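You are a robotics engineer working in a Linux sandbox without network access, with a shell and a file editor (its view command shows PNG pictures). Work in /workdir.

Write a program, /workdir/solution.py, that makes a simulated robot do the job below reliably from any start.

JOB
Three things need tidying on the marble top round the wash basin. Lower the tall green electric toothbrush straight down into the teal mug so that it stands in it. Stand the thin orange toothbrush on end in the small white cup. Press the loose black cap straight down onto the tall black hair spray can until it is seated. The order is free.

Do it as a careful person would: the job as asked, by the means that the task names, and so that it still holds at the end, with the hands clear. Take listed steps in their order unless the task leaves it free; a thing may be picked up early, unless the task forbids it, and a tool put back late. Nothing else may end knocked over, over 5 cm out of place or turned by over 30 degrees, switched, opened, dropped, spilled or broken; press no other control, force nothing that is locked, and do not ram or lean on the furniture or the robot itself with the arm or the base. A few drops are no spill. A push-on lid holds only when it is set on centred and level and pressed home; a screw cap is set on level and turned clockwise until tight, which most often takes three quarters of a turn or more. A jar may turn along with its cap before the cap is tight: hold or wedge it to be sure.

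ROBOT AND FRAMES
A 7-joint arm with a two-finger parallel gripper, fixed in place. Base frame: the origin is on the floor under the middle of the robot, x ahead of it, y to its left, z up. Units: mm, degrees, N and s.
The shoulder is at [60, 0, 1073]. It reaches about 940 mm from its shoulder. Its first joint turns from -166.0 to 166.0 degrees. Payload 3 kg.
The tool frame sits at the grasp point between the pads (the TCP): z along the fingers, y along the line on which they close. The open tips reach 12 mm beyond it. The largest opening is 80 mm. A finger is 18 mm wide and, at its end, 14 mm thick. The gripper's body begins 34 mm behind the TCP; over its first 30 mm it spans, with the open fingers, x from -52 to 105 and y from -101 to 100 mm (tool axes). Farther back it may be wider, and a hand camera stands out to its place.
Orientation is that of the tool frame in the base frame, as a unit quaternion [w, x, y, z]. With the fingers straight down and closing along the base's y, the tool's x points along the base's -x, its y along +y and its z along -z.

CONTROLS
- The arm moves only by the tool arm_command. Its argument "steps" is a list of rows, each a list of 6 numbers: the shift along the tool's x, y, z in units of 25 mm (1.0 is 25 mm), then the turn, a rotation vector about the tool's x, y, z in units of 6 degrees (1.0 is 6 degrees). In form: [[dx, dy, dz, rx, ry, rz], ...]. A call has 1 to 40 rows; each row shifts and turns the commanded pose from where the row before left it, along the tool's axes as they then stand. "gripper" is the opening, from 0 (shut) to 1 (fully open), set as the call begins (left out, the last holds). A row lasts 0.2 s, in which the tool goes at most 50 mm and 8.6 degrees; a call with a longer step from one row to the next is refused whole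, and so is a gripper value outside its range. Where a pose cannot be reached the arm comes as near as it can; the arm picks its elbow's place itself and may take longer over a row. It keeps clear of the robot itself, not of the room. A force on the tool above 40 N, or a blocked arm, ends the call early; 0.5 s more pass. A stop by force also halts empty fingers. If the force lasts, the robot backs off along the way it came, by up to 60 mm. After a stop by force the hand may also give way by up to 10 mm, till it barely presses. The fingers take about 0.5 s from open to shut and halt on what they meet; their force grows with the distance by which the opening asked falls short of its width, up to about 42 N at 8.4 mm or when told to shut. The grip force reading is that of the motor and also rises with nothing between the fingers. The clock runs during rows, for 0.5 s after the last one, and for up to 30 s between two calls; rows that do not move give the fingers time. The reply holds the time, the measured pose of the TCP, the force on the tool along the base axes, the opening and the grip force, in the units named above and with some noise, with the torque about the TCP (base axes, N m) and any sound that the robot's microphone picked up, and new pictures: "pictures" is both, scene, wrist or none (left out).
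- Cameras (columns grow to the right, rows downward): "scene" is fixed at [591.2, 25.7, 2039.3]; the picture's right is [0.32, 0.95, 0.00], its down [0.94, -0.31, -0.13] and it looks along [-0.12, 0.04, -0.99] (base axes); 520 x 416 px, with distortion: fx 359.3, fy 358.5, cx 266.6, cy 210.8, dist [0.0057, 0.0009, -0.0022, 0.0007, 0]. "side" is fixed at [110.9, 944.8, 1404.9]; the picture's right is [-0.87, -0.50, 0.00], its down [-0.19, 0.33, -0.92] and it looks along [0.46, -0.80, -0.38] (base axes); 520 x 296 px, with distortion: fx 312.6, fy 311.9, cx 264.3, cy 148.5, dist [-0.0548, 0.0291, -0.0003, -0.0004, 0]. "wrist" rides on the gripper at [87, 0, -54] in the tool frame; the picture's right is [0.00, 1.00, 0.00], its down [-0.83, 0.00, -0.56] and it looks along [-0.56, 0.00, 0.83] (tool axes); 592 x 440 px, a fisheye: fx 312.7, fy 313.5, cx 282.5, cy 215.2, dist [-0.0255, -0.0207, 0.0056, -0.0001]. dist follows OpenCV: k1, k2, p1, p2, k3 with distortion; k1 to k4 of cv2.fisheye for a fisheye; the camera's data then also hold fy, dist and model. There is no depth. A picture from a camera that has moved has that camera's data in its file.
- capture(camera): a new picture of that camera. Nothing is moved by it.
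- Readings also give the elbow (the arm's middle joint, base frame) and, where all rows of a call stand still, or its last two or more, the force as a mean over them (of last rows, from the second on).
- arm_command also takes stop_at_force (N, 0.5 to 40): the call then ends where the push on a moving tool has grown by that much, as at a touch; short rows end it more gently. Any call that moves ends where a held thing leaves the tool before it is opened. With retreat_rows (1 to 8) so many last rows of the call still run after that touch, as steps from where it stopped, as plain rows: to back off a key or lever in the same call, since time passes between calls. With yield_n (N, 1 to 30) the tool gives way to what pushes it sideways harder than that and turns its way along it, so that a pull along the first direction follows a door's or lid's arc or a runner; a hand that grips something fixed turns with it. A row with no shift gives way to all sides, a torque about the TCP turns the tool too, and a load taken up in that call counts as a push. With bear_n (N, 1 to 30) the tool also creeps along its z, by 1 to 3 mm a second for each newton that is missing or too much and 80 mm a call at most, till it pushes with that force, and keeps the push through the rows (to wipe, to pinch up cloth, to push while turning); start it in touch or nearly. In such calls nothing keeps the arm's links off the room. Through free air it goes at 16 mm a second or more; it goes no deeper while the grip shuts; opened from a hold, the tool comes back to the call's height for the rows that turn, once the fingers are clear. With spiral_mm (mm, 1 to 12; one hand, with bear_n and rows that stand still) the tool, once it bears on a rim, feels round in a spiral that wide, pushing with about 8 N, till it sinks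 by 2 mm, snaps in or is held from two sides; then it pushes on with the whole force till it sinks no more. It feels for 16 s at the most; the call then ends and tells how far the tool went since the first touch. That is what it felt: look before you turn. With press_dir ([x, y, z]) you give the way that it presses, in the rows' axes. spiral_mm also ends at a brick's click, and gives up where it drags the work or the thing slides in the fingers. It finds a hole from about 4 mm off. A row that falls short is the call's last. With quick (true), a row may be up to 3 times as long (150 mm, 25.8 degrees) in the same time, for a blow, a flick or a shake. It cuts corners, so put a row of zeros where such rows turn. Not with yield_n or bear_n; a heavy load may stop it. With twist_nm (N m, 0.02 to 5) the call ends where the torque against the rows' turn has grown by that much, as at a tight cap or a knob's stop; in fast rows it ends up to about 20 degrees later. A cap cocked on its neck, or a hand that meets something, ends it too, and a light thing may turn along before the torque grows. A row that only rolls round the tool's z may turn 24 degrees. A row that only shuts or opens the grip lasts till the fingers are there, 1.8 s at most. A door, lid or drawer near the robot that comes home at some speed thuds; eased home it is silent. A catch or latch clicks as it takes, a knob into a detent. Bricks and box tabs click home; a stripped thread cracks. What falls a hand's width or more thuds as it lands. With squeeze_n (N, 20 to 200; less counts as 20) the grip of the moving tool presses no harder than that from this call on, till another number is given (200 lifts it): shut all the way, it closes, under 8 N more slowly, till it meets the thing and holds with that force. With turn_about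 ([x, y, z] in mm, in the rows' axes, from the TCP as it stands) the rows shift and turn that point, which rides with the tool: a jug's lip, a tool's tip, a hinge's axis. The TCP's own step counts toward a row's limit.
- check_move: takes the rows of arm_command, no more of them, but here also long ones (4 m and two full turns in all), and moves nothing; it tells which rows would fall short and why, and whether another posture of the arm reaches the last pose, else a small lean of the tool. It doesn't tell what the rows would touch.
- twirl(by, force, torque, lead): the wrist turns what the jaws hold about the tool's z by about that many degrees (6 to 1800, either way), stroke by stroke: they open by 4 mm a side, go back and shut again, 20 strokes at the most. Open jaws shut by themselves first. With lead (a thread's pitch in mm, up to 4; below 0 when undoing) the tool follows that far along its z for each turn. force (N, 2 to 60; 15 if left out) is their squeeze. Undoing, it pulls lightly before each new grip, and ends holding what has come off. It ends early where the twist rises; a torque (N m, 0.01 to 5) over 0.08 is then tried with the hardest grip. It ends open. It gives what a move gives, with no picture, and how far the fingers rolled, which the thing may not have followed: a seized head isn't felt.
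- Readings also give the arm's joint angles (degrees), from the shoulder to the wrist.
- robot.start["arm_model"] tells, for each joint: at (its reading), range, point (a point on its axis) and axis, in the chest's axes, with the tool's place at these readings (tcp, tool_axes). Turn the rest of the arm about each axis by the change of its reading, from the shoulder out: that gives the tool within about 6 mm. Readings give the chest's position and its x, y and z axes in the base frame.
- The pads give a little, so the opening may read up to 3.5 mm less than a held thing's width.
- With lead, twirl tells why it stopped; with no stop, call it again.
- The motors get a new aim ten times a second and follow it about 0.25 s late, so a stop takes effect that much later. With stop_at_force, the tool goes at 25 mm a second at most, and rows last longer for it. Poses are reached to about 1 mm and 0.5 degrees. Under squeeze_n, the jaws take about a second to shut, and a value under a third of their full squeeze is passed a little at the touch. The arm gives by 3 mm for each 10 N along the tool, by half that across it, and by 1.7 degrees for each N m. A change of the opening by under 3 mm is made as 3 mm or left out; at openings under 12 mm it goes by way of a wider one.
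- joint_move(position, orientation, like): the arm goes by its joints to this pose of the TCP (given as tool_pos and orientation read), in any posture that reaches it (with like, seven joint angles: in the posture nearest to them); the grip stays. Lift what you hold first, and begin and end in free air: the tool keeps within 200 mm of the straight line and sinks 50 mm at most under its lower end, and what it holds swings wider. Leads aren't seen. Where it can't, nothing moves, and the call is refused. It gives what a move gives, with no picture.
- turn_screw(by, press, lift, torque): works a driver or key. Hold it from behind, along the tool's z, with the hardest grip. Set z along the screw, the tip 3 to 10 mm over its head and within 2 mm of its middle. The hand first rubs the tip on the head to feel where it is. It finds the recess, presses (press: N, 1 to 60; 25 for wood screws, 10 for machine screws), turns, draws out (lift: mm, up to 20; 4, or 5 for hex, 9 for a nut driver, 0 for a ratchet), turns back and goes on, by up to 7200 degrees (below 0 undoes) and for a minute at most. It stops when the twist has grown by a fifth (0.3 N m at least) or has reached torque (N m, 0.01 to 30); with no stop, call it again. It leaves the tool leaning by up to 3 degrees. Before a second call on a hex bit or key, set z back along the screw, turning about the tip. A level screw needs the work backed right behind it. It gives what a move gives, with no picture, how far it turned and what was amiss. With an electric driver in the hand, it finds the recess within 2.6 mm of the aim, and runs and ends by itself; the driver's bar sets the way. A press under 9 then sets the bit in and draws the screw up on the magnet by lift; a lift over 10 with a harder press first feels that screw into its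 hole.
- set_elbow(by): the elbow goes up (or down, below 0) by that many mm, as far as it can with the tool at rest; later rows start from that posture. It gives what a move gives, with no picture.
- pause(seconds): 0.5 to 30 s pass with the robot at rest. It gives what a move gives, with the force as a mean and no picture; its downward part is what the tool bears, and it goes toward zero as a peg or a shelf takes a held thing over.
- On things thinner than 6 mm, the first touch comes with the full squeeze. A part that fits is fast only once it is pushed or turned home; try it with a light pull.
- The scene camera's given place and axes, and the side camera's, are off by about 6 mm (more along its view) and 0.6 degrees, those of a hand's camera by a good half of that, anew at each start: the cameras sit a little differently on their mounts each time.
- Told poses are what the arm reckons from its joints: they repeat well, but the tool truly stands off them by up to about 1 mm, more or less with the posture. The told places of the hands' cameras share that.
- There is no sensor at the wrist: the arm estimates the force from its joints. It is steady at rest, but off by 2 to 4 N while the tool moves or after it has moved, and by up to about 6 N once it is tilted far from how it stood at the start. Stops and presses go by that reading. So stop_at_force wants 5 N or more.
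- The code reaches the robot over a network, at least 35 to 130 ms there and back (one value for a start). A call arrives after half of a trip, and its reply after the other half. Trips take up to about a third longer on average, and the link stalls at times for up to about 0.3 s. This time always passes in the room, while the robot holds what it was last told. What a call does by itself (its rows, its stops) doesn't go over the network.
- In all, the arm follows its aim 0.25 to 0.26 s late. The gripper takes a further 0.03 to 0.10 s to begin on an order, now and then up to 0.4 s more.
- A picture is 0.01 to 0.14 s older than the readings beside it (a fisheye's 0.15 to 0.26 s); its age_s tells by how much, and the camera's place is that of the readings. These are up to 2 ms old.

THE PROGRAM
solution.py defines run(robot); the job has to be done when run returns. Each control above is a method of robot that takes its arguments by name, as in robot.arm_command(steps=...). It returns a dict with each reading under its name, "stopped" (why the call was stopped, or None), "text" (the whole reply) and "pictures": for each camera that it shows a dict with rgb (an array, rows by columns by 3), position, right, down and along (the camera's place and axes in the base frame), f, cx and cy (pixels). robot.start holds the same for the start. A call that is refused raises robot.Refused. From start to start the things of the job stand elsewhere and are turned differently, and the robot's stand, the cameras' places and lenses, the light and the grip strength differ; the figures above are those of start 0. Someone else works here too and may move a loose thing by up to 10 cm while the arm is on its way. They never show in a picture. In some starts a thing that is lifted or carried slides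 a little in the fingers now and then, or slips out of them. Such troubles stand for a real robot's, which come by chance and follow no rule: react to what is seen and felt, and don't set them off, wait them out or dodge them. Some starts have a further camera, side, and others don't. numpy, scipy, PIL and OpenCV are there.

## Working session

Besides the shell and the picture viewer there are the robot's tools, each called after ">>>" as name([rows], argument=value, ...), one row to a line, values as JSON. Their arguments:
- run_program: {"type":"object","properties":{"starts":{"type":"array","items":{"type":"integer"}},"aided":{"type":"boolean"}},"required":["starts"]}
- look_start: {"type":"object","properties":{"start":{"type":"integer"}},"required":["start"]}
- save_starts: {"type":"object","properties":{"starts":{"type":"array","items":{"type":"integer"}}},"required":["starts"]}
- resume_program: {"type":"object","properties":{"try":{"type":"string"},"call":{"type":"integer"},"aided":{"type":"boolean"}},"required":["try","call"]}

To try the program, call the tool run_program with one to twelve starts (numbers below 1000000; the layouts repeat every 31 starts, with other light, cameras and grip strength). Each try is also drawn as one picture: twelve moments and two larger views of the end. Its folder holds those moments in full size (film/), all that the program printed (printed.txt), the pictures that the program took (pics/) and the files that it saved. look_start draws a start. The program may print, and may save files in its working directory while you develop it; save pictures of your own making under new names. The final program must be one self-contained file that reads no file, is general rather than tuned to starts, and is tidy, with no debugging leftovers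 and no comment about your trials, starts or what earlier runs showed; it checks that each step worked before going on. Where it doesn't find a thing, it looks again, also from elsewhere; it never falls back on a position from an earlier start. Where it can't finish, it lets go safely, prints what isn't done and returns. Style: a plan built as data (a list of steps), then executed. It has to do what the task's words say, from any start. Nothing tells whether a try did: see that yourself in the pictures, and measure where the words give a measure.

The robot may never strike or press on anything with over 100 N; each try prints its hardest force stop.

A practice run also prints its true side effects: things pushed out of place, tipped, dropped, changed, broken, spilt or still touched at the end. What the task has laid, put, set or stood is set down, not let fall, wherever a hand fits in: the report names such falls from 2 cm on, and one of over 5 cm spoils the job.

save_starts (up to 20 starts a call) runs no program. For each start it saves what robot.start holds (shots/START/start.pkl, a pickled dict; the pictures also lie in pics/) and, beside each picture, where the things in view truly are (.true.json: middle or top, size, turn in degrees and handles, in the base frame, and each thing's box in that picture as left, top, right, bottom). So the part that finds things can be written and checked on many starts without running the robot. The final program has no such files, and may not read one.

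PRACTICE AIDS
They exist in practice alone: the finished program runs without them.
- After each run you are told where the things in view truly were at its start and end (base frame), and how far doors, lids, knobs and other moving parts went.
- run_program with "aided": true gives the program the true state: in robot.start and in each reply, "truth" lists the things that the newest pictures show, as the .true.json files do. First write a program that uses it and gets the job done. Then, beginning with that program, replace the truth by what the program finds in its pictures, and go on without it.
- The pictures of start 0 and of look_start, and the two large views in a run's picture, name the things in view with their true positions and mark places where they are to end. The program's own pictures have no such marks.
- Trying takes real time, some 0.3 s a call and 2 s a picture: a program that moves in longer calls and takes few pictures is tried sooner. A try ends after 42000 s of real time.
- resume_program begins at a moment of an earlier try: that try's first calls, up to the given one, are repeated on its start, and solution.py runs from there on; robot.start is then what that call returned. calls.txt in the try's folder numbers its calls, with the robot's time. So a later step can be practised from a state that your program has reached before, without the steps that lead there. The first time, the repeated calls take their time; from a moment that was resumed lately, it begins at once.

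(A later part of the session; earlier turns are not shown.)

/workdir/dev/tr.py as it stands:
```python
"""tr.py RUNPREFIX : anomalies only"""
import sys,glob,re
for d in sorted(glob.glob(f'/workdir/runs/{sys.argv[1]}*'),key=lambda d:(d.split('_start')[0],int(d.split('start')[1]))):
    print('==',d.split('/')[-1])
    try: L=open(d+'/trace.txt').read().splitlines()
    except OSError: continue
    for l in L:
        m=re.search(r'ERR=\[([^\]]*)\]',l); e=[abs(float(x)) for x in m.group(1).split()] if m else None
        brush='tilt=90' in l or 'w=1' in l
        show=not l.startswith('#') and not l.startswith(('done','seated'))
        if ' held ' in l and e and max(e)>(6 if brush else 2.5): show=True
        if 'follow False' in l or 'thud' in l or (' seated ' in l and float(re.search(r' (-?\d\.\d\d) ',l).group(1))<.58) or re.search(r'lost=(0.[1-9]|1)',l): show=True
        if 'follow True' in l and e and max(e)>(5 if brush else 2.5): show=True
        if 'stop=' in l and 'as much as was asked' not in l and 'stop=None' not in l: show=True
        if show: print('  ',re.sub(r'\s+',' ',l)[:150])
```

>>> run_program(starts=[19,24,25,26,27,28,29,30], aided=true)

```text
start 19: the program ran to its end; ended at 516 s after 254 calls; force stops 0; side effects: hair spray/cap tipped; picture: runs/021_start19/film.png
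truly, at the start (base frame, mm): electric toothbrush middle [521.0, 505.0, 989.0], turned 111.0 degrees; tooth mug top [680.0, 580.0, 884.0], turned 180.0 degrees; toothbrush middle [710.0, 452.0, 889.0], turned 8.0 degrees; rinsing cup top [580.0, 585.0, 884.0], turned -180.0 degrees; hair spray can middle [750.0, -150.0, 979.0], turned -135.0 degrees; shower gel flip cap middle [624.0, -245.0, 1068.0], turned to -0.0 degrees (shut 0.0, open 130.0); shampoo flip cap middle [728.0, -217.0, 1038.0], turned to -0.0 degrees (shut 0.0, open 130.0); soap dispenser pump middle [739.0, -3.0, 1057.0], slid to -0.0 (shut 0.0, open 14.0); shower gel bottle middle [624.0, -245.0, 970.0], turned -168.0 degrees; hair spray can cap middle [580.0, -145.0, 900.0], turned 180.0 degrees; shampoo bottle middle [728.0, -217.0, 955.0], turned -160.0 degrees; shower wall-side door middle [560.0, -436.0, 1017.0], turned to 31.0 degrees (shut 0.0, open 36.0); mini rose water bottle cap middle [765.0, -83.0, 957.0], turned -110.0 degrees; soap dispenser middle [748.0, -8.0, 956.0], turned -120.0 degrees; mini rose water bottle middle [765.0, -83.0, 920.0], turned -110.0 degrees; basin tap lever middle [666.0, 145.0, 957.0], turned to -0.0 degrees (shut 0.0, open 28.0)
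truly, at the end (base frame, mm): electric toothbrush middle [682.0, 580.0, 993.0], turned 73.0 degrees; tooth mug top [680.0, 580.0, 884.0], turned 180.0 degrees; toothbrush middle [569.0, 585.0, 974.0], turned -35.0 degrees; rinsing cup top [580.0, 585.0, 884.0], turned 180.0 degrees; hair spray can middle [750.0, -150.0, 979.0], turned -135.0 degrees; shower gel flip cap middle [624.0, -245.0, 1068.0], turned to -0.0 degrees (shut 0.0, open 130.0); soap dispenser pump middle [739.0, -3.0, 1057.0], slid to -0.0 (shut 0.0, open 14.0); shampoo flip cap middle [728.0, -217.0, 1038.0], turned to -0.0 degrees (shut 0.0, open 130.0); shower gel bottle middle [624.0, -245.0, 970.0], turned -168.0 degrees; mini rose water bottle cap middle [765.0, -83.0, 957.0], turned -110.0 degrees; shampoo bottle middle [728.0, -217.0, 955.0], turned -160.0 degrees; soap dispenser middle [748.0, -8.0, 956.0], turned -120.0 degrees; hair spray can cap middle [696.0, -151.0, 900.0], turned 34.0 degrees; basin tap lever middle [666.0, 145.0, 957.0], turned to -0.0 degrees (shut 0.0, open 28.0); mini rose water bottle middle [765.0, -83.0, 920.0], turned -110.0 degrees; shower wall-side door middle [560.0, -436.0, 1017.0], turned to 31.0 degrees (shut 0.0, open 36.0)
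truly, parts that move: shower gel flip cap turns from 0 (shut) to 130 (open) degrees: -0 at the start, -0 to -0 on the way, -0 at the end; shampoo flip cap turns from 0 (shut) to 130 (open) degrees: -0 at the start, -0 to -0 on the way, -0 at the end; soap dispenser pump slides from 0 (shut) to 14 (open) mm: -0 at the start, -0 to -0 on the way, -0 at the end; shower wall-side door turns from 0 (shut) to 36 (open) degrees: 31 at the start, 31 to 31 on the way, 31 at the end; basin tap lever turns from 0 (shut) to 28 (open) degrees: -0 at the start, -0 to -0 on the way, -0 at the end; electric toothbrush button slides from 0 (shut) to 2 (open) mm: -0 at the start, -0 to -0 on the way, -0 at the end; extractor fan switch turns from -7 (shut) to 7 (open) degrees: -7 at the start, -7 to -7 on the way, -7 at the end; water heater switch turns from -7 (shut) to 7 (open) degrees: -7 at the start, -7 to -7 on the way, -7 at the end
[#158] press the cap onto the spray can: the black cap slipped out of the fingers
[#160] skipping a view: no free way for the arm
[#191] press the cap onto the spray can: something is in the hand's way
[#200] press the cap onto the spray can: something is in the hand's way
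[#209] press the cap onto the spray can: something is in the hand's way
[#236] press the cap onto the spray can: there is no room to grasp the black cap
[#245] press the cap onto the spray can: there is no room to grasp the black cap
[#254] press the cap onto the spray can: there is no room to grasp the black cap
[#254] done: stand the electric toothbrush in the mug
[#254] done: stand the orange toothbrush in the cup
[#254] NOT done: press the cap onto the spray can
cpu 91 s

start 24: the program ran to its end; ended at 281 s after 150 calls; force stops 0; side effects: none; picture: runs/021_start24/film.png
truly, at the start (base frame, mm): electric toothbrush middle [501.0, 554.0, 989.0], turned 49.0 degrees; tooth mug top [680.0, 537.0, 884.0], turned 180.0 degrees; toothbrush middle [464.0, 459.0, 889.0], turned -173.0 degrees; rinsing cup top [580.0, 542.0, 884.0], turned 180.0 degrees; hair spray can middle [663.0, -143.0, 979.0], turned -117.0 degrees; soap dispenser pump middle [739.0, -45.0, 1057.0], slid to -0.0 (shut 0.0, open 14.0); basin tap lever middle [666.0, 145.0, 957.0], turned to -0.0 degrees (shut 0.0, open 28.0); soap dispenser middle [748.0, -50.0, 956.0], turned -120.0 degrees; shower gel flip cap middle [624.0, -288.0, 1068.0], turned to -0.0 degrees (shut 0.0, open 130.0); hair spray can cap middle [580.0, -188.0, 900.0], turned 180.0 degrees; mini rose water bottle cap middle [765.0, -126.0, 957.0], turned -110.0 degrees
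truly, at the end (base frame, mm): electric toothbrush middle [679.0, 538.0, 993.0], turned 49.0 degrees; tooth mug top [680.0, 537.0, 884.0], turned 180.0 degrees; toothbrush middle [566.0, 543.0, 974.0], turned 80.0 degrees; rinsing cup top [580.0, 542.0, 884.0], turned 180.0 degrees; hair spray can middle [663.0, -144.0, 979.0], turned -117.0 degrees; electric toothbrush button middle [691.0, 527.0, 984.0], slid to -0.0 (shut 0.0, open 2.0); rinsing cup middle [580.0, 542.0, 915.0], turned 180.0 degrees; basin tap lever middle [666.0, 145.0, 957.0], turned to -0.0 degrees (shut 0.0, open 28.0); tooth mug middle [680.0, 537.0, 928.0], turned 180.0 degrees
truly, parts that move: soap dispenser pump slides from 0 (shut) to 14 (open) mm: -0 at the start, -0 to -0 on the way, -0 at the end; basin tap lever turns from 0 (shut) to 28 (open) degrees: -0 at the start, -0 to -0 on the way, -0 at the end; shower gel flip cap turns from 0 (shut) to 130 (open) degrees: -0 at the start, -0 to -0 on the way, -0 at the end; shampoo flip cap turns from 0 (shut) to 130 (open) degrees: -0 at the start, -0 to -0 on the way, -0 at the end; shower wall-side door turns from 0 (shut) to 36 (open) degrees: 31 at the start, 31 to 31 on the way, 31 at the end; electric toothbrush button slides from 0 (shut) to 2 (open) mm: -0 at the start, -0 to -0 on the way, -0 at the end; vanity first door turns from 0 (shut) to 88 (open) degrees: 0 at the start, 0 to 0 on the way, 0 at the end; vanity second door turns from 0 (shut) to 88 (open) degrees: 0 at the start, 0 to 0 on the way, 0 at the end
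[#150] done: stand the electric toothbrush in the mug
[#150] done: stand the orange toothbrush in the cup
[#150] done: press the cap onto the spray can
cpu 31 s

start 25: the program ran to its end; ended at 599 s after 313 calls; force stops 0; side effects: none; picture: runs/021_start25/film.png
truly, at the start (base frame, mm): electric toothbrush middle [523.0, 529.0, 989.0], turned 102.0 degrees; tooth mug top [730.0, 477.0, 884.0], turned 180.0 degrees; toothbrush middle [630.0, 382.0, 889.0], turned -180.0 degrees; rinsing cup top [630.0, 482.0, 884.0], turned 180.0 degrees; hair spray can middle [742.0, -242.0, 979.0], turned -60.0 degrees
truly, at the end (base frame, mm): electric toothbrush middle [730.0, 477.0, 993.0], turned 96.0 degrees; tooth mug top [730.0, 477.0, 884.0], turned -180.0 degrees; toothbrush middle [618.0, 485.0, 974.0], turned -100.0 degrees; rinsing cup top [630.0, 482.0, 884.0], turned 180.0 degrees; hair spray can middle [741.0, -242.0, 979.0], turned -60.0 degrees; rinsing cup middle [630.0, 482.0, 915.0], turned 180.0 degrees; basin tap lever middle [716.0, 95.0, 957.0], turned to -0.0 degrees (shut 0.0, open 28.0); tooth mug middle [730.0, 477.0, 928.0], turned -180.0 degrees
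truly, parts that move: shower gel flip cap turns from 0 (shut) to 130 (open) degrees: -0 at the start, -0 to -0 on the way, -0 at the end; soap dispenser pump slides from 0 (shut) to 14 (open) mm: -0 at the start, -0 to -0 on the way, -0 at the end; shampoo flip cap turns from 0 (shut) to 130 (open) degrees: -0 at the start, -0 to -0 on the way, -0 at the end; basin tap lever turns from 0 (shut) to 28 (open) degrees: -0 at the start, -0 to -0 on the way, -0 at the end; shower wall-side door turns from 0 (shut) to 36 (open) degrees: 31 at the start, 31 to 31 on the way, 31 at the end; electric toothbrush button slides from 0 (shut) to 2 (open) mm: -0 at the start, -0 to 0.1 on the way, -0 at the end; extractor fan switch turns from -7 (shut) to 7 (open) degrees: -7 at the start, -7 to -7 on the way, -7 at the end; water heater switch turns from -7 (shut) to 7 (open) degrees: -7 at the start, -7 to -7 on the way, -7 at the end
[#32] stand the electric toothbrush in the mug: the arm was stopped on its way (the held thing left the tool; the commanded pose is now the measured one)
[#33] stand the electric toothbrush in the mug: the electric toothbrush slipped out of the fingers
[#46] stand the electric toothbrush in the mug: there is no room to grasp the electric toothbrush
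[#59] stand the electric toothbrush in the mug: there is no room to grasp the electric toothbrush
[#72] stand the electric toothbrush in the mug: there is no room to grasp the electric toothbrush
[#93] stand the orange toothbrush in the cup: the orange toothbrush is no longer where it was
[#313] done: stand the electric toothbrush in the mug
[#313] done: stand the orange toothbrush in the cup
[#313] done: press the cap onto the spray can
cpu 57 s

start 26: the program ran to its end; ended at 324 s after 167 calls; force stops 0; side effects: none; picture: runs/021_start26/film.png
truly, at the start (base frame, mm): electric toothbrush middle [470.0, 459.0, 989.0], turned 57.0 degrees; tooth mug top [680.0, 489.0, 884.0], turned 180.0 degrees; toothbrush middle [580.0, 394.0, 889.0], turned 180.0 degrees; rinsing cup top [580.0, 494.0, 884.0], turned 180.0 degrees; hair spray can middle [660.0, -158.0, 979.0], turned -76.0 degrees; basin tap lever middle [666.0, 95.0, 957.0], turned to -0.0 degrees (shut 0.0, open 28.0); soap dispenser pump middle [739.0, -93.0, 1057.0], slid to -0.0 (shut 0.0, open 14.0)
truly, at the end (base frame, mm): electric toothbrush middle [680.0, 486.0, 993.0], turned 19.0 degrees; tooth mug top [680.0, 489.0, 884.0], turned 180.0 degrees; toothbrush middle [567.0, 493.0, 974.0], turned -103.0 degrees; rinsing cup top [580.0, 494.0, 884.0], turned 180.0 degrees; hair spray can middle [661.0, -159.0, 979.0], turned -76.0 degrees; electric toothbrush button middle [685.0, 470.0, 984.0], slid to -0.0 (shut 0.0, open 2.0); rinsing cup middle [580.0, 494.0, 915.0], turned 180.0 degrees; basin tap lever middle [666.0, 95.0, 957.0], turned to -0.0 degrees (shut 0.0, open 28.0); tooth mug middle [680.0, 489.0, 928.0], turned 180.0 degrees
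truly, parts that move: basin tap lever turns from 0 (shut) to 28 (open) degrees: -0 at the start, -0 to -0 on the way, -0 at the end; soap dispenser pump slides from 0 (shut) to 14 (open) mm: -0 at the start, -0 to -0 on the way, -0 at the end; shower gel flip cap turns from 0 (shut) to 130 (open) degrees: -0 at the start, -0 to -0 on the way, -0 at the end; shampoo flip cap turns from 0 (shut) to 130 (open) degrees: -0 at the start, -0 to -0 on the way, -0 at the end; shower wall-side door turns from 0 (shut) to 36 (open) degrees: 31 at the start, 31 to 31 on the way, 31 at the end; electric toothbrush button slides from 0 (shut) to 2 (open) mm: -0 at the start, -0 to -0 on the way, -0 at the end; extractor fan switch turns from -7 (shut) to 7 (open) degrees: -7 at the start, -7 to -7 on the way, -7 at the end; water heater switch turns from -7 (shut) to 7 (open) degrees: -7 at the start, -7 to -7 on the way, -7 at the end
[#167] done: stand the electric toothbrush in the mug
[#167] done: stand the orange toothbrush in the cup
[#167] done: press the cap onto the spray can
cpu 41 s

start 27: the program ran to its end; ended at 334 s after 177 calls; force stops 0; side effects: none; picture: runs/021_start27/film.png
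truly, at the start (base frame, mm): electric toothbrush middle [672.0, -57.0, 989.0], turned 87.0 degrees; tooth mug top [846.0, -115.0, 884.0], turned 135.0 degrees; toothbrush middle [763.0, -214.0, 889.0], turned 114.0 degrees; rinsing cup top [779.0, -41.0, 884.0], turned 135.0 degrees; hair spray can middle [380.0, -681.0, 979.0], turned 180.0 degrees
truly, at the end (base frame, mm): electric toothbrush middle [849.0, -113.0, 993.0], turned 107.0 degrees; tooth mug top [846.0, -115.0, 884.0], turned 135.0 degrees; toothbrush middle [773.0, -35.0, 974.0], turned -134.0 degrees; rinsing cup top [779.0, -41.0, 884.0], turned 135.0 degrees; hair spray can middle [379.0, -679.0, 979.0], turned -180.0 degrees; basin tap lever middle [538.0, -404.0, 957.0], turned to -0.0 degrees (shut 0.0, open 28.0); rinsing cup middle [779.0, -41.0, 915.0], turned 135.0 degrees; tooth mug middle [846.0, -115.0, 928.0], turned 135.0 degrees
truly, parts that move: basin tap lever turns from 0 (shut) to 28 (open) degrees: -0 at the start, -0 to -0 on the way, -0 at the end; soap dispenser pump slides from 0 (shut) to 14 (open) mm: -0 at the start, -0 to -0 on the way, -0 at the end; shower gel flip cap turns from 0 (shut) to 130 (open) degrees: -0 at the start, -0 to -0 on the way, -0 at the end; shampoo flip cap turns from 0 (shut) to 130 (open) degrees: -0 at the start, -0 to -0 on the way, -0 at the end; shower wall-side door turns from 0 (shut) to 36 (open) degrees: 31 at the start, 31 to 31 on the way, 31 at the end; extractor fan switch turns from -7 (shut) to 7 (open) degrees: -7 at the start, -7 to -7 on the way, -7 at the end; water heater switch turns from -7 (shut) to 7 (open) degrees: -7 at the start, -7 to -7 on the way, -7 at the end; bathroom light switch turns from -7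 (shut) to 7 (open) degrees: 7 at the start, 7 to 7 on the way, 7 at the end
[#177] done: stand the electric toothbrush in the mug
[#177] done: stand the orange toothbrush in the cup
[#177] done: press the cap onto the spray can
cpu 42 s

start 28: the program ran to its end; ended at 331 s after 171 calls; force stops 0; side effects: none; picture: runs/021_start28/film.png
truly, at the start (base frame, mm): electric toothbrush middle [688.0, 648.0, 989.0], turned -110.0 degrees; tooth mug top [730.0, 576.0, 884.0], turned 180.0 degrees; toothbrush middle [598.0, 497.0, 889.0], turned -9.0 degrees; rinsing cup top [630.0, 581.0, 884.0], turned 180.0 degrees; hair spray can middle [676.0, -53.0, 979.0], turned -82.0 degrees
truly, at the end (base frame, mm): electric toothbrush middle [728.0, 579.0, 993.0], turned -112.0 degrees; tooth mug top [730.0, 576.0, 884.0], turned -180.0 degrees; toothbrush middle [622.0, 580.0, 974.0], turned -7.0 degrees; rinsing cup top [630.0, 581.0, 884.0], turned 180.0 degrees; hair spray can middle [676.0, -53.0, 979.0], turned -82.0 degrees; electric toothbrush button middle [712.0, 585.0, 984.0], slid to -0.0 (shut 0.0, open 2.0); rinsing cup middle [630.0, 581.0, 915.0], turned 180.0 degrees; basin tap lever middle [716.0, 195.0, 957.0], turned to -0.0 degrees (shut 0.0, open 28.0); tooth mug middle [730.0, 576.0, 928.0], turned -180.0 degrees
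truly, parts that move: soap dispenser pump slides from 0 (shut) to 14 (open) mm: -0 at the start, -0 to -0 on the way, -0 at the end; shower gel flip cap turns from 0 (shut) to 130 (open) degrees: -0 at the start, -0 to -0 on the way, -0 at the end; shampoo flip cap turns from 0 (shut) to 130 (open) degrees: -0 at the start, -0 to -0 on the way, -0 at the end; basin tap lever turns from 0 (shut) to 28 (open) degrees: -0 at the start, -0 to -0 on the way, -0 at the end; shower wall-side door turns from 0 (shut) to 36 (open) degrees: 31 at the start, 31 to 31 on the way, 31 at the end; electric toothbrush button slides from 0 (shut) to 2 (open) mm: -0 at the start, -0 to -0 on the way, -0 at the end; vanity first door turns from 0 (shut) to 88 (open) degrees: 0 at the start, 0 to 0 on the way, 0 at the end; vanity second door turns from 0 (shut) to 88 (open) degrees: 0 at the start, 0 to 0 on the way, 0 at the end
[#171] done: stand the electric toothbrush in the mug
[#171] done: stand the orange toothbrush in the cup
[#171] done: press the cap onto the spray can
cpu 38 s

start 29: the program ran to its end; ended at 349 s after 178 calls; force stops 0; side effects: none; picture: runs/021_start29/film.png
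truly, at the start (base frame, mm): electric toothbrush middle [602.0, 611.0, 989.0], turned 106.0 degrees; toothbrush middle [630.0, 428.0, 889.0], turned 180.0 degrees; rinsing cup top [630.0, 527.0, 884.0], turned 180.0 degrees; hair spray can middle [702.0, -128.0, 979.0], turned -78.0 degrees
truly, at the end (base frame, mm): electric toothbrush middle [730.0, 521.0, 993.0], turned 94.0 degrees; toothbrush middle [615.0, 524.0, 974.0], turned 161.0 degrees; rinsing cup top [630.0, 527.0, 884.0], turned 180.0 degrees; hair spray can middle [702.0, -128.0, 979.0], turned -78.0 degrees; rinsing cup middle [630.0, 527.0, 915.0], turned 180.0 degrees; basin tap lever middle [716.0, 145.0, 957.0], turned to -0.0 degrees (shut 0.0, open 28.0); tooth mug middle [730.0, 522.0, 928.0], turned -180.0 degrees
truly, parts that move: shower gel flip cap turns from 0 (shut) to 130 (open) degrees: -0 at the start, -0 to -0 on the way, -0 at the end; soap dispenser pump slides from 0 (shut) to 14 (open) mm: -0 at the start, -0 to -0 on the way, -0 at the end; shampoo flip cap turns from 0 (shut) to 130 (open) degrees: -0 at the start, -0 to -0 on the way, -0 at the end; basin tap lever turns from 0 (shut) to 28 (open) degrees: -0 at the start, -0 to -0 on the way, -0 at the end; shower wall-side door turns from 0 (shut) to 36 (open) degrees: 31 at the start, 31 to 31 on the way, 31 at the end; electric toothbrush button slides from 0 (shut) to 2 (open) mm: -0 at the start, -0 to -0 on the way, -0 at the end; vanity first door turns from 0 (shut) to 88 (open) degrees: 0 at the start, 0 to 0 on the way, 0 at the end; vanity second door turns from 0 (shut) to 88 (open) degrees: 0 at the start, 0 to 0 on the way, 0 at the end
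[#178] done: stand the electric toothbrush in the mug
[#178] done: stand the orange toothbrush in the cup
[#178] done: press the cap onto the spray can
cpu 41 s

start 30: the program ran to its end; ended at 337 s after 174 calls; force stops 0; side effects: none; picture: runs/021_start30/film.png
truly, at the start (base frame, mm): electric toothbrush middle [490.0, 628.0, 989.0], turned -172.0 degrees; tooth mug top [680.0, 527.0, 884.0], turned 180.0 degrees; toothbrush middle [580.0, 432.0, 889.0], turned 180.0 degrees; rinsing cup top [580.0, 532.0, 884.0], turned 180.0 degrees; hair spray can middle [661.0, -147.0, 979.0], turned 96.0 degrees
truly, at the end (base frame, mm): electric toothbrush middle [681.0, 526.0, 993.0], turned 161.0 degrees; tooth mug top [680.0, 527.0, 884.0], turned 180.0 degrees; toothbrush middle [569.0, 531.0, 974.0], turned -174.0 degrees; hair spray can middle [661.0, -147.0, 979.0], turned 96.0 degrees; rinsing cup middle [580.0, 532.0, 915.0], turned 180.0 degrees; electric toothbrush button middle [686.0, 541.0, 984.0], slid to -0.0 (shut 0.0, open 2.0); basin tap lever middle [666.0, 145.0, 957.0], turned to -0.0 degrees (shut 0.0, open 28.0); tooth mug middle [680.0, 527.0, 928.0], turned 180.0 degrees
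truly, parts that move: soap dispenser pump slides from 0 (shut) to 14 (open) mm: -0 at the start, -0 to -0 on the way, -0 at the end; shower gel flip cap turns from 0 (shut) to 130 (open) degrees: -0 at the start, -0 to -0 on the way, -0 at the end; shampoo flip cap turns from 0 (shut) to 130 (open) degrees: -0 at the start, -0 to -0 on the way, -0 at the end; basin tap lever turns from 0 (shut) to 28 (open) degrees: -0 at the start, -0 to -0 on the way, -0 at the end; shower wall-side door turns from 0 (shut) to 36 (open) degrees: 31 at the start, 31 to 31 on the way, 31 at the end; electric toothbrush button slides from 0 (shut) to 2 (open) mm: -0 at the start, -0 to -0 on the way, -0 at the end; vanity first door turns from 0 (shut) to 88 (open) degrees: 0 at the start, 0 to 0 on the way, 0 at the end; vanity second door turns from 0 (shut) to 88 (open) degrees: 0 at the start, 0 to 0 on the way, 0 at the end
[#174] done: stand the electric toothbrush in the mug
[#174] done: stand the orange toothbrush in the cup
[#174] done: press the cap onto the spray can
cpu 40 s
```

```bash
cd /workdir && python dev/tr.py 021; echo; grep -n "" runs/021_start19/trace.txt | sed -n '55,140p' | cut -c1-190
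```

```text
== 021_start19
   #157 arm_command stop=stopped in row 10: the held thing left the tool; the commanded pose is now the measured one heard=None F=[2.9, 2.7, -0.7] at [58
   press the cap onto the spray can: the black cap slipped out of the fingers
   skipping a view: no free way for the arm
   #173 follow True cap c=[ 619.3 -155.1 900. ] tilt=0 b=0 ERR=[ 5.3 -2.1 -3. ] truetilt=88 [0.69 1. ]
   #175 follow True cap c=[ 619.3 -155.1 900. ] tilt=0 b=0 ERR=[ 5.3 -2.1 -3. ] truetilt=88 [0.67 1. ]
   #177 follow True cap c=[ 619.3 -155.1 900. ] tilt=0 b=0 ERR=[ 5.3 -2.1 -3. ] truetilt=88 [0.44 1. ]
   #181 held s=24.7 slant=28.2 w=43.4 lost=0.00/17186 cap c=[ 619.8 -154.8 970.4] tilt=0 b=47 ERR=[ 8.8 -7.8 -3.6] truetilt=88
   #185 held s=24.7 slant=28.2 w=43.4 lost=0.00/17186 cap c=[ 727.2 -151.3 1125.2] tilt=0 b=-118 ERR=[11.2 1.7 -2.8] truetilt=88
   #187 held s=24.7 slant=28.2 w=43.4 lost=0.00/17186 cap c=[ 751.6 -150.4 1120. ] tilt=0 b=-118 ERR=[11.6 1.6 -3. ] truetilt=88
   #189 held s=24.7 slant=28.2 w=43.4 lost=0.00/17186 cap c=[ 751.4 -150.5 1104. ] tilt=0 b=-118 ERR=[11.4 1.5 -3. ] truetilt=88
   press the cap onto the spray can: something is in the hand's way
   #192 held s=24.7 slant=28.2 w=43.2 lost=0.00/17186 cap c=[ 750.8 -150.1 1120. ] tilt=0 b=28 ERR=[11.8 0.9 -4. ] truetilt=91
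   #194 held s=24.7 slant=28.2 w=43.2 lost=0.00/17186 cap c=[ 726.5 -149.8 1125.2] tilt=0 b=105 ERR=[11.5 1.2 -3.8] truetilt=90
   #196 held s=24.7 slant=28.2 w=43.2 lost=0.00/17186 cap c=[ 750.5 -150.3 1120.3] tilt=0 b=-103 ERR=[11.5 1.7 -3.7] truetilt=90
   #198 held s=24.7 slant=28.2 w=43.2 lost=0.00/17186 cap c=[ 750.4 -150.2 1104.4] tilt=0 b=-103 ERR=[11.4 1.8 -3.6] truetilt=90
   press the cap onto the spray can: something is in the hand's way
   #201 held s=24.7 slant=28.2 w=42.8 lost=0.00/17186 cap c=[ 750.8 -150.3 1120.1] tilt=0 b=-4 ERR=[11.8 1.7 -3.9] truetilt=87
   #203 held s=24.7 slant=28.2 w=42.8 lost=0.00/17186 cap c=[ 725.9 -150.5 1125. ] tilt=0 b=-171 ERR=[11.9 1.5 -4. ] truetilt=87
   #205 held s=24.7 slant=28.2 w=42.8 lost=0.00/17186 cap c=[ 751.4 -150.3 1120. ] tilt=0 b=-171 ERR=[12.4 0.7 -3. ] truetilt=87
   #207 held s=24.7 slant=28.2 w=42.8 lost=0.00/17186 cap c=[ 751.2 -150.1 1103.9] tilt=0 b=-171 ERR=[12.2 0.9 -3.1] truetilt=87
   press the cap onto the spray can: something is in the hand's way
   #213 arm_command stop=stopped in row 4: the held thing left the tool; the commanded pose is now the measured one heard=None F=[3.5, -0.2, 3.1] at [618
   press the cap onto the spray can: there is no room to grasp the black cap
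   press the cap onto the spray can: there is no room to grasp the black cap
   press the cap onto the spray can: there is no room to grasp the black cap
   NOT done: press the cap onto the spray can
== 021_start24
== 021_start25
   #32 joint_move stop=the held thing left the tool; the commanded pose is now the measured one heard=click F=[4.0, -2.7, 7.2] at [572.7, 413.6, 1164.2] 
   stand the electric toothbrush in the mug: the arm was stopped on its way (the held thing left the tool; the commanded pose is now the measured one)
   stand the electric toothbrush in the mug: the electric toothbrush slipped out of the fingers
   stand the electric toothbrush in the mug: there is no room to grasp the electric toothbrush
   stand the electric toothbrush in the mug: there is no room to grasp the electric toothbrush
   stand the electric toothbrush in the mug: there is no room to grasp the electric toothbrush
   #90 follow True toothbrush c=[628.2 383.9 885. ] tilt=90 b=179 ERR=[-1.8 7.9 -4. ] truetilt=0 [0.23 1. ]
   #92 follow False toothbrush c=[628.2 383.9 885. ] tilt=90 b=179 ERR=[-1.8 7.9 -4. ] truetilt=0 [0.14 1. ]
   stand the orange toothbrush in the cup: the orange toothbrush is no longer where it was
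   #148 held s=107.6 slant=80.0 w=12.2 lost=0.12/3583 toothbrush c=[ 562.1 388.5 1094.1] tilt=0 b=-124 ERR=[ 3.1 -0.5 3.1] truetilt=90
   #289 held s=123.2 slant=80.2 w=25.5 lost=0.04/3278 toothbrush c=[ 478.2 422.5 1059.2] tilt=0 b=177 ERR=[0.2 3.5 2.2] truetilt=1
   #291 held s=123.2 slant=80.2 w=25.5 lost=0.04/3278 toothbrush c=[ 603.9 368.1 1162.8] tilt=0 b=-140 ERR=[0.9 3.1 1.8] truetilt=1
   #295 held s=123.2 slant=80.2 w=25.5 lost=0.04/3278 toothbrush c=[ 730.3 478.3 1093.1] tilt=0 b=-140 ERR=[0.3 3.3 1.1] truetilt=1
== 021_start26
== 021_start27
== 021_start28
== 021_start29
== 021_start30

55:#114 held s=108.0 slant=80.3 w=12.0 lost=0.04/2774 toothbrush c=[478.6 481.6 955.7] tilt=90 b=7 ERR=[ 3.6  0.6 -3.3] truetilt=0
56:#119 held s=108.0 slant=80.3 w=12.0 lost=0.03/2774 toothbrush c=[ 530.9  481.2 1093.9] tilt=0 b=0 ERR=[3.9 0.2 3.9] truetilt=91
57:#119 follow True cup c=[582.1 585.7 915. ] tilt=0 b=0 ERR=[2.1 0.7 0. ] truetilt=None ERR=[2.1 0.7 0. ] truetilt=0 [0.69 0.99]
58:#121 held s=108.0 slant=80.3 w=12.0 lost=0.03/2774 toothbrush c=[ 581.3  585.5 1088.7] tilt=0 b=88 ERR=[ 4.3 -0.5  3.7] truetilt=91
59:#121  search near score 0.22 cup c=[584.8 513.4 915. ] tilt=0 b=0 ERR=[  4.8 -71.6   0. ] truetilt=None ERR=[  4.8 -71.6   0. ] truetilt=0
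60:#121 follow True cup c=[582.1 585.7 915. ] tilt=0 b=0 ERR=[2.1 0.7 0. ] truetilt=None ERR=[2.1 0.7 0. ] truetilt=0 [0. 0.]
61:#123 held s=108.0 slant=80.3 w=12.0 lost=0.04/2774 toothbrush c=[ 581.4  585.3 1050. ] tilt=0 b=0 ERR=[ 4.4 -0.7  4. ] truetilt=91
62:#123  search near score 0.24 cup c=[574.4 528.9 915. ] tilt=0 b=0 ERR=[ -5.6 -56.1   0. ] truetilt=None ERR=[ -5.6 -56.1   0. ] truetilt=0
63:#123 follow True cup c=[582.1 585.7 915. ] tilt=0 b=0 ERR=[2.1 0.7 0. ] truetilt=None ERR=[2.1 0.7 0. ] truetilt=0 [0. 0.]
64:#126 arm_command stop=stopped in row 5: the force on the tool changed by as much as was asked; the commanded pose now lies on the ro heard=None F=[2.3, -0.3, 7.5] at [563.9, 585.4, 997.8]
65:#141  search all score 0.77 cup c=[581.8 585.8 915. ] tilt=0 b=0 ERR=[1.8 0.8 0. ] truetilt=None ERR=[1.8 0.8 0. ] truetilt=0
66:#141 seated orange toothbrush 0.76 toothbrush c=[577.8 583.9 973.8] tilt=12 b=114 ERR=[ 8.8 -1.1 -0.2] truetilt=90
67:#141 transfer black cap cost 5.2 w78
68:#150 follow True cap c=[ 581.5 -145.3  900. ] tilt=0 b=0 ERR=[ 1.5 -0.3  0. ] truetilt=0 [0.92 1.  ]
69:#152 follow True cap c=[ 581.5 -145.3  900. ] tilt=0 b=0 ERR=[ 1.5 -0.3  0. ] truetilt=0 [0.85 1.  ]
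70:#154 follow True cap c=[ 581.5 -145.3  900. ] tilt=0 b=0 ERR=[ 1.5 -0.3  0. ] truetilt=0 [0.75 1.  ]
71:#157 arm_command stop=stopped in row 10: the held thing left the tool; the commanded pose is now the measured one heard=None F=[2.9, 2.7, -0.7] at [581.7, -145.4, 975.4] w=26.4
72:press the cap onto the spray can: the black cap slipped out of the fingers
73:skipping a view: no free way for the arm
74:#168  search all score 0.92 cap c=[ 618.3 -154.7  900. ] tilt=0 b=0
75:#168 transfer black cap cost 4.7 w78
76:#173 follow True cap c=[ 619.3 -155.1  900. ] tilt=0 b=0 ERR=[ 5.3 -2.1 -3. ] truetilt=88 [0.69 1.  ]
77:#175 follow True cap c=[ 619.3 -155.1  900. ] tilt=0 b=0 ERR=[ 5.3 -2.1 -3. ] truetilt=88 [0.67 1.  ]
78:#177 follow True cap c=[ 619.3 -155.1  900. ] tilt=0 b=0 ERR=[ 5.3 -2.1 -3. ] truetilt=88 [0.44 1.  ]
79:#181 held s=24.7 slant=28.2 w=43.4 lost=0.00/17186 cap c=[ 619.8 -154.8  970.4] tilt=0 b=47 ERR=[ 8.8 -7.8 -3.6] truetilt=88
80:#185 held s=24.7 slant=28.2 w=43.4 lost=0.00/17186 cap c=[ 727.2 -151.3 1125.2] tilt=0 b=-118 ERR=[11.2  1.7 -2.8] truetilt=88
81:#185 follow True can c=[ 751.2 -150.5  979. ] tilt=0 b=0 ERR=[ 1.2 -0.5  0. ] truetilt=0 [0.3  0.96]
82:#187 held s=24.7 slant=28.2 w=43.4 lost=0.00/17186 cap c=[ 751.6 -150.4 1120. ] tilt=0 b=-118 ERR=[11.6  1.6 -3. ] truetilt=88
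83:#187 follow True can c=[ 750.9 -150.3  979. ] tilt=0 b=0 ERR=[ 0.9 -0.3  0. ] truetilt=0 [0.23 0.84]
84:#189 held s=24.7 slant=28.2 w=43.4 lost=0.00/17186 cap c=[ 751.4 -150.5 1104. ] tilt=0 b=-118 ERR=[11.4  1.5 -3. ] truetilt=88
85:#189 follow True can c=[ 751.  -150.3  979. ] tilt=0 b=0 ERR=[ 1.  -0.3  0. ] truetilt=0 [0.18 0.75]
86:#190 arm_command stop=stopped in row 5: the force on the tool changed by as much as was asked; the commanded pose now lies on the ro heard=None F=[1.1, 3.3, 4.9] at [751.7, -150.0, 1101.4
87:press the cap onto the spray can: something is in the hand's way
88:#192 held s=24.7 slant=28.2 w=43.2 lost=0.00/17186 cap c=[ 750.8 -150.1 1120. ] tilt=0 b=28 ERR=[11.8  0.9 -4. ] truetilt=91
89:#194 held s=24.7 slant=28.2 w=43.2 lost=0.00/17186 cap c=[ 726.5 -149.8 1125.2] tilt=0 b=105 ERR=[11.5  1.2 -3.8] truetilt=90
90:#194 follow True can c=[ 751.1 -150.3  979. ] tilt=0 b=0 ERR=[ 1.1 -0.3  0. ] truetilt=0 [0.34 0.96]
91:#196 held s=24.7 slant=28.2 w=43.2 lost=0.00/17186 cap c=[ 750.5 -150.3 1120.3] tilt=0 b=-103 ERR=[11.5  1.7 -3.7] truetilt=90
92:#196 follow True can c=[ 750.9 -150.2  979. ] tilt=0 b=0 ERR=[ 0.9 -0.2  0. ] truetilt=0 [0.26 0.84]
93:#198 held s=24.7 slant=28.2 w=43.2 lost=0.00/17186 cap c=[ 750.4 -150.2 1104.4] tilt=0 b=-103 ERR=[11.4  1.8 -3.6] truetilt=90
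94:#198 follow True can c=[ 751.  -150.2  979. ] tilt=0 b=0 ERR=[ 1.  -0.2  0. ] truetilt=0 [0.19 0.77]
95:#199 arm_command stop=stopped in row 4: the force on the tool changed by as much as was asked; the commanded pose now lies on the ro heard=None F=[1.3, 1.6, 4.7] at [750.6, -150.4, 1102.2
96:press the cap onto the spray can: something is in the hand's way
97:#201 held s=24.7 slant=28.2 w=42.8 lost=0.00/17186 cap c=[ 750.8 -150.3 1120.1] tilt=0 b=-4 ERR=[11.8  1.7 -3.9] truetilt=87
98:#203 held s=24.7 slant=28.2 w=42.8 lost=0.00/17186 cap c=[ 725.9 -150.5 1125. ] tilt=0 b=-171 ERR=[11.9  1.5 -4. ] truetilt=87
99:#203 follow True can c=[ 750.9 -150.2  979. ] tilt=0 b=0 ERR=[ 0.9 -0.2  0. ] truetilt=0 [0.32 0.96]
100:#205 held s=24.7 slant=28.2 w=42.8 lost=0.00/17186 cap c=[ 751.4 -150.3 1120. ] tilt=0 b=-171 ERR=[12.4  0.7 -3. ] truetilt=87
101:#205 follow True can c=[ 750.8 -150.3  979. ] tilt=0 b=0 ERR=[ 0.8 -0.3  0. ] truetilt=0 [0.19 0.84]
102:#207 held s=24.7 slant=28.2 w=42.8 lost=0.00/17186 cap c=[ 751.2 -150.1 1103.9] tilt=0 b=-171 ERR=[12.2  0.9 -3.1] truetilt=87
103:#207 follow True can c=[ 750.8 -150.3  979. ] tilt=0 b=0 ERR=[ 0.8 -0.3  0. ] truetilt=0 [0.21 0.74]
104:#208 arm_command stop=stopped in row 5: the force on the tool changed by as much as was asked; the commanded pose now lies on the ro heard=None F=[0.6, 0.0, 4.0] at [751.3, -150.1, 1101.
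105:press the cap onto the spray can: something is in the hand's way
106:#213 arm_command stop=stopped in row 4: the held thing left the tool; the commanded pose is now the measured one heard=None F=[3.5, -0.2, 3.1] at [618.8, -155.1, 958.6] w=26.0
107:#228  search all score 0.90 mug c=[681.8 580.9 927.5] tilt=0 b=0 ERR=[1.8 0.9 0. ] truetilt=None ERR=[ 1.8  0.9 -0.5] truetilt=0
108:#228 seated electric toothbrush 1.05 toothbrush c=[684.4 582.1 992.2] tilt=3 b=-121 ERR=[ 2.4  2.1 -0.8] truetilt=0
109:#228  search all score 0.73 cup c=[581.5 585.9 915. ] tilt=0 b=0 ERR=[1.5 0.9 0. ] truetilt=None ERR=[1.5 0.9 0. ] truetilt=0
110:#228 seated orange toothbrush 0.74 toothbrush c=[577.5 583.6 973.9] tilt=12 b=114 ERR=[ 8.5 -1.4 -0.1] truetilt=90
111:#236  search all score 0.88 cap c=[ 698.4 -151.4  900. ] tilt=180 b=-180 ERR=[ 2.4 -0.4  0. ] truetilt=180
112:#236 transfer black cap None
113:#236 drag None
114:#236 restage None
115:press the cap onto the spray can: there is no room to grasp the black cap
116:#245  search all score 0.91 cap c=[ 698.7 -151.1  900. ] tilt=180 b=-180 ERR=[ 2.7 -0.1  0. ] truetilt=180
117:#245 transfer black cap None
118:#245 drag None
119:#245 restage None
120:press the cap onto the spray can: there is no room to grasp the black cap
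121:#254  search all score 0.89 cap c=[ 698.2 -151.1  900. ] tilt=180 b=-180 ERR=[ 2.2 -0.1  0. ] truetilt=180
122:#254 transfer black cap None
123:#254 drag None
124:#254 restage None
125:press the cap onto the spray can: there is no room to grasp the black cap
126:done: stand the electric toothbrush in the mug
127:done: stand the orange toothbrush in the cup
128:NOT done: press the cap onto the spray can
```

```bash
cd /workdir && grep -n "" runs/021_start25/trace.txt | sed -n '20,140p' | cut -c1-170
```

```text
20:#19  search all score 0.78 water c=[ 816.1 -185.6  924. ] tilt=0 b=0
21:#19 transfer electric toothbrush cost 1.8 w64
22:#23 follow True toothbrush c=[522.  529.6 989. ] tilt=0 b=0 ERR=[-1.   0.6  0. ] truetilt=0 [0.82 1.  ]
23:#25 follow True toothbrush c=[521.7 529.3 989. ] tilt=0 b=0 ERR=[-1.3  0.3  0. ] truetilt=0 [0.69 0.91]
24:#27 follow True toothbrush c=[521.5 529.4 989. ] tilt=0 b=0 ERR=[-1.5  0.4  0. ] truetilt=0 [0.66 0.58]
25:#31 held s=121.9 slant=79.9 w=26.2 lost=0.00/3592 toothbrush c=[ 521.9  528.9 1059.9] tilt=0 b=18 ERR=[-0.1  0.9 -0.1] truetilt=1
26:#32 joint_move stop=the held thing left the tool; the commanded pose is now the measured one heard=click F=[4.0, -2.7, 7.2] at [572.7, 413.6, 1164.2] w=0.0
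27:stand the electric toothbrush in the mug: the arm was stopped on its way (the held thing left the tool; the commanded pose is now the measured one)
28:stand the electric toothbrush in the mug: the electric toothbrush slipped out of the fingers
29:#46  search all score 0.90 toothbrush c=[720.2 408.2 894.5] tilt=90 b=-5 ERR=[ 1.2  1.2 -0.5] truetilt=90
30:#46 transfer electric toothbrush None
31:#46 drag None
32:#46 restage None
33:stand the electric toothbrush in the mug: there is no room to grasp the electric toothbrush
34:#59  search all score 0.90 toothbrush c=[720.5 408.2 894.5] tilt=90 b=-5 ERR=[ 1.5  1.2 -0.5] truetilt=90
35:#59 transfer electric toothbrush None
36:#59 drag None
37:#59 restage None
38:stand the electric toothbrush in the mug: there is no room to grasp the electric toothbrush
39:#72  search all score 0.90 toothbrush c=[720.6 407.9 894.5] tilt=90 b=-5 ERR=[ 1.6  0.9 -0.5] truetilt=90
40:#72 transfer electric toothbrush None
41:#72 drag None
42:#72 restage None
43:stand the electric toothbrush in the mug: there is no room to grasp the electric toothbrush
44:#85  search all score 0.90 toothbrush c=[720.4 408.1 894.5] tilt=90 b=-5 ERR=[ 1.4  1.1 -0.5] truetilt=90
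45:#85 transfer orange toothbrush None
46:#85 drag [-169.   13.    0.]
47:#90 follow True toothbrush c=[628.2 383.9 885. ] tilt=90 b=179 ERR=[-1.8  7.9 -4. ] truetilt=0 [0.23 1.  ]
48:#92 follow False toothbrush c=[628.2 383.9 885. ] tilt=90 b=179 ERR=[-1.8  7.9 -4. ] truetilt=0 [0.14 1.  ]
49:stand the orange toothbrush in the cup: the orange toothbrush is no longer where it was
50:#104  search all score 0.89 toothbrush c=[627.9 378.3 885. ] tilt=90 b=175 ERR=[-2.1  2.3 -4. ] truetilt=0
51:#104 transfer orange toothbrush None
52:#104 drag [-156.   26.    0.]
53:#109 follow True toothbrush c=[629.1 378.3 885. ] tilt=90 b=175 ERR=[-0.9  2.3 -4. ] truetilt=0 [0.74 1.  ]
54:#111 follow True toothbrush c=[630.6 378.3 885. ] tilt=90 b=175 ERR=[ 0.6  2.3 -4. ] truetilt=0 [0.69 1.  ]
55:#113 follow True toothbrush c=[631.3 378.2 885. ] tilt=90 b=175 ERR=[ 1.3  2.2 -4. ] truetilt=0 [0.57 0.94]
56:#114 arm_command stop=stopped in row 13: the force on the tool changed by as much as was asked; the commanded pose now lies on the r heard=None F=[0.9, -1.2, 1.1] at [
57:#128  search all score 0.96 toothbrush c=[491.3 402.9 885. ] tilt=90 b=175 ERR=[-1.7  0.9 -4. ] truetilt=0
58:#128 transfer orange toothbrush cost 2.8 w32
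59:#136 follow True toothbrush c=[490.9 402.3 885. ] tilt=90 b=176 ERR=[-2.1  0.3 -4. ] truetilt=0 [0.95 1.  ]
60:#138 follow True toothbrush c=[490.8 402.  885. ] tilt=90 b=176 ERR=[-2.2 -0.  -4. ] truetilt=0 [0.89 0.91]
61:#140 follow True toothbrush c=[490.6 401.8 885. ] tilt=90 b=176 ERR=[-2.4 -0.2 -4. ] truetilt=0 [0.72 0.65]
62:#144 held s=107.6 slant=80.0 w=12.2 lost=0.00/3583 toothbrush c=[491.2 402.3 955. ] tilt=90 b=176 ERR=[-1.8  0.3 -4. ] truetilt=0
63:#148 held s=107.6 slant=80.0 w=12.2 lost=0.12/3583 toothbrush c=[ 562.1  388.5 1094.1] tilt=0 b=-124 ERR=[ 3.1 -0.5  3.1] truetilt=90
64:#148 follow True cup c=[630.1 483.4 915. ] tilt=0 b=0 ERR=[0.1 1.4 0. ] truetilt=None ERR=[0.1 1.4 0. ] truetilt=0 [0.73 1.  ]
65:#150 held s=107.6 slant=80.0 w=12.2 lost=0.07/3583 toothbrush c=[ 629.9  484.2 1088.5] tilt=0 b=44 ERR=[ 3.9 -0.8  3.5] truetilt=90
66:#150  search near score 0.27 cup c=[746.7 444.6 915. ] tilt=0 b=0 ERR=[116.7 -37.4   0. ] truetilt=None ERR=[116.7 -37.4   0. ] truetilt=0
67:#150 follow True cup c=[630.1 483.4 915. ] tilt=0 b=0 ERR=[0.1 1.4 0. ] truetilt=None ERR=[0.1 1.4 0. ] truetilt=0 [0. 0.]
68:#152 held s=107.6 slant=80.0 w=12.2 lost=0.07/3583 toothbrush c=[ 629.6  484.  1049.9] tilt=0 b=44 ERR=[ 2.6 -1.   2.9] truetilt=90
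69:#152  search near score 0.14 cup c=[626.8 545.7 915. ] tilt=0 b=0 ERR=[-3.2 63.7  0. ] truetilt=None ERR=[-3.2 63.7  0. ] truetilt=0
70:#152 follow True cup c=[630.1 483.4 915. ] tilt=0 b=0 ERR=[0.1 1.4 0. ] truetilt=None ERR=[0.1 1.4 0. ] truetilt=0 [0. 0.]
71:#155 arm_command stop=stopped in row 7: the force on the tool changed by as much as was asked; the commanded pose now lies on the ro heard=None F=[2.5, -2.1, 0.3] at [
72:#168  search all score 0.72 cup c=[629.9 483.  915. ] tilt=0 b=0 ERR=[-0.1  1.   0. ] truetilt=None ERR=[-0.1  1.   0. ] truetilt=0
73:#168 seated orange toothbrush 0.66 toothbrush c=[619.5 482.  974.1] tilt=0 b=42 ERR=[ 1.5 -3.   0.1] truetilt=90
74:#168 transfer black cap cost 1.0 w78
75:#174 follow True cap c=[ 630.1 -248.6  900. ] tilt=0 b=0 ERR=[ 0.1 -0.6  0. ] truetilt=0 [0.98 1.  ]
76:#176 follow True cap c=[ 630.1 -248.6  900. ] tilt=0 b=0 ERR=[ 0.1 -0.6  0. ] truetilt=0 [0.8 1. ]
77:#178 follow True cap c=[ 630.1 -248.6  900. ] tilt=0 b=0 ERR=[ 0.1 -0.6  0. ] truetilt=0 [0.86 1.  ]
78:#182 held s=25.1 slant=21.9 w=40.6 lost=0.00/17533 cap c=[ 629.5 -248.5  969.9] tilt=0 b=66 ERR=[ 0.5 -0.5 -0.1] truetilt=0
79:#186 held s=25.1 slant=21.9 w=40.6 lost=0.01/17533 cap c=[ 720.8 -229.7 1125.1] tilt=0 b=-140 ERR=[ 0.8 -0.7  0.1] truetilt=0
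80:#186 follow True can c=[ 742.3 -242.3  979. ] tilt=0 b=0 ERR=[ 0.3 -0.3  0. ] truetilt=0 [0.47 0.84]
81:#188 held s=25.1 slant=21.9 w=40.6 lost=0.01/17533 cap c=[ 742.3 -242.  1119.7] tilt=0 b=-140 ERR=[ 0.3 -1.  -0.3] truetilt=0
82:#188 follow True can c=[ 741.7 -242.5  979. ] tilt=0 b=0 ERR=[-0.3 -0.5  0. ] truetilt=0 [0.43 0.91]
83:#190 held s=25.1 slant=21.9 w=44.4 lost=0.00/17533 cap c=[ 741.2 -242.1 1104.2] tilt=0 b=56 ERR=[ 0.2 -0.1  0.2] truetilt=0
84:#190 follow True can c=[ 741.8 -242.5  979. ] tilt=0 b=0 ERR=[-0.2 -0.5  0. ] truetilt=0 [0.42 0.81]
85:#192 arm_command stop=stopped in row 15: the force on the tool changed by as much as was asked; the commanded pose now lies on the r heard=None F=[1.9, 0.6, -0.7] at [
86:#198 arm_command stop=None heard=snap F=[3.6, -3.4, 15.4] at [741.6, -242.3, 1075.1] w=44.4
87:#211 seated black cap 1.03 cap c=[ 741.8 -242.5 1070. ] tilt=0 b=0 ERR=[ 0.8 -0.5  0. ] truetilt=0
88:#220  search all score 0.89 mug c=[729.9 478.3 927.5] tilt=0 b=0 ERR=[-0.1  1.3  0. ] truetilt=None ERR=[-0.1  1.3 -0.5] truetilt=0
89:#220  search all score 0.90 toothbrush c=[720.4 408.3 894.5] tilt=90 b=-5 ERR=[ 1.4  1.3 -0.5] truetilt=90
90:#220  search all score 0.71 cup c=[629.8 483.3 915. ] tilt=0 b=0 ERR=[-0.2  1.3  0. ] truetilt=None ERR=[-0.2  1.3  0. ] truetilt=0
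91:#220 seated orange toothbrush 0.65 toothbrush c=[622.6 484.2 973.1] tilt=10 b=89 ERR=[ 4.6 -0.8 -0.9] truetilt=90
92:#220 transfer electric toothbrush None
93:#220 drag [-194.38103699   15.52457597    0.        ]
94:#225 follow True toothbrush c=[719.2 408.9 894.5] tilt=90 b=-5 ERR=[ 0.2  1.9 -0.5] truetilt=90 [1. 1.]
95:#227 follow True toothbrush c=[719.1 409.4 894.5] tilt=90 b=-5 ERR=[ 0.1  2.4 -0.5] truetilt=90 [0.95 1.  ]
96:#229 follow True toothbrush c=[719.  410.  894.5] tilt=90 b=-5 ERR=[-0.   3.  -0.5] truetilt=90 [0.94 1.  ]
97:#230 arm_command stop=stopped in row 14: the force on the tool changed by as much as was asked; the commanded pose now lies on the r heard=None F=[2.5, -0.6, 1.1] at [
98:#244  search all score 0.89 toothbrush c=[538.4 414.6 894.5] tilt=90 b=-7 ERR=[ 0.4  1.6 -0.5] truetilt=90
99:#244 transfer electric toothbrush None
100:#244 drag None
101:#244 restage (array([-75., 315.,   3.]), array([0., 0., 1.]))
102:#248 follow True toothbrush c=[538.2 415.  894.5] tilt=90 b=-7 ERR=[ 0.2  2.  -0.5] truetilt=90 [0.82 0.95]
103:#250 follow True toothbrush c=[537.  415.2 894.5] tilt=90 b=-7 ERR=[-1.   2.2 -0.5] truetilt=90 [0.87 0.89]
104:#252 follow True toothbrush c=[535.3 415.5 894.5] tilt=90 b=-7 ERR=[-2.7  2.5 -0.5] truetilt=90 [0.59 0.62]
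105:#256 held s=77.3 slant=79.9 w=29.0 lost=0.00/21225 toothbrush c=[535.  414.7 964.2] tilt=90 b=-7 ERR=[-3.   0.7 -0.8] truetilt=90
106:#261 arm_command stop=stopped in row 13: the force on the tool changed by as much as was asked; the commanded pose now lies on the r heard=None F=[2.2, -0.8, 0.2] at 
107:#274  search all score 0.75 toothbrush c=[479.2 421.6 989. ] tilt=0 b=0 ERR=[-0.8  0.6  0. ] truetilt=0
108:#274 transfer electric toothbrush cost 4.2 w64
109:#281 follow True toothbrush c=[478.4 422.5 989. ] tilt=0 b=0 ERR=[-1.6  1.5  0. ] truetilt=0 [0.84 1.  ]
110:#283 follow True toothbrush c=[478.2 422.5 989. ] tilt=0 b=0 ERR=[-1.8  1.5  0. ] truetilt=0 [0.74 0.91]
111:#285 follow True toothbrush c=[478.  422.3 989. ] tilt=0 b=0 ERR=[-2.   1.3  0. ] truetilt=0 [0.64 0.64]
112:#289 held s=123.2 slant=80.2 w=25.5 lost=0.04/3278 toothbrush c=[ 478.2  422.5 1059.2] tilt=0 b=177 ERR=[0.2 3.5 2.2] truetilt=1
113:#291 held s=123.2 slant=80.2 w=25.5 lost=0.04/3278 toothbrush c=[ 603.9  368.1 1162.8] tilt=0 b=-140 ERR=[0.9 3.1 1.8] truetilt=1
114:#291 follow True mug c=[729.8 478.4 927.5] tilt=0 b=0 ERR=[-0.2  1.4  0. ] truetilt=None ERR=[-0.2  1.4 -0.5] truetilt=0 [0.87 0.39]
115:#293 held s=123.2 slant=80.2 w=25.5 lost=0.05/3278 toothbrush c=[ 730.3  478.4 1157.3] tilt=0 b=-140 ERR=[0.3 2.4 1.3] truetilt=1
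116:#293  search near score 0.22 mug c=[670.8 515.3 927.5] tilt=0 b=0 ERR=[-59.2  38.3   0. ] truetilt=None ERR=[-59.2  38.3  -0.5] truetilt=0
117:#293 follow True mug c=[729.8 478.4 927.5] tilt=0 b=0 ERR=[-0.2  1.4  0. ] truetilt=None ERR=[-0.2  1.4 -0.5] truetilt=0 [0. 0.]
118:#295 held s=123.2 slant=80.2 w=25.5 lost=0.04/3278 toothbrush c=[ 730.3  478.3 1093.1] tilt=0 b=-140 ERR=[0.3 3.3 1.1] truetilt=1
119:#295  search near score 0.11 mug c=[683.6 524.6 927.5] tilt=0 b=0 ERR=[-46.4  47.6   0. ] truetilt=None ERR=[-46.4  47.6  -0.5] truetilt=0
120:#295 follow True mug c=[729.8 478.4 927.5] tilt=0 b=0 ERR=[-0.2  1.4  0. ] truetilt=None ERR=[-0.2  1.4 -0.5] truetilt=0 [0.1  0.04]
121:#298 arm_command stop=stopped in row 8: the force on the tool changed by as much as was asked; the commanded pose now lies on the ro heard=None F=[5.3, -1.5, 1.7] at 
122:#313  search all score 0.84 mug c=[729.8 477.8 927.5] tilt=0 b=0 ERR=[-0.2  0.8  0. ] truetilt=None ERR=[-0.2  0.8 -0.5] truetilt=0
123:#313 seated electric toothbrush 1.06 toothbrush c=[727.6 476.4 993.2] tilt=2 b=-126 ERR=[-2.4 -0.6  0.2] truetilt=0
124:done: stand the electric toothbrush in the mug
125:done: stand the orange toothbrush in the cup
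126:done: press the cap onto the spray can
```

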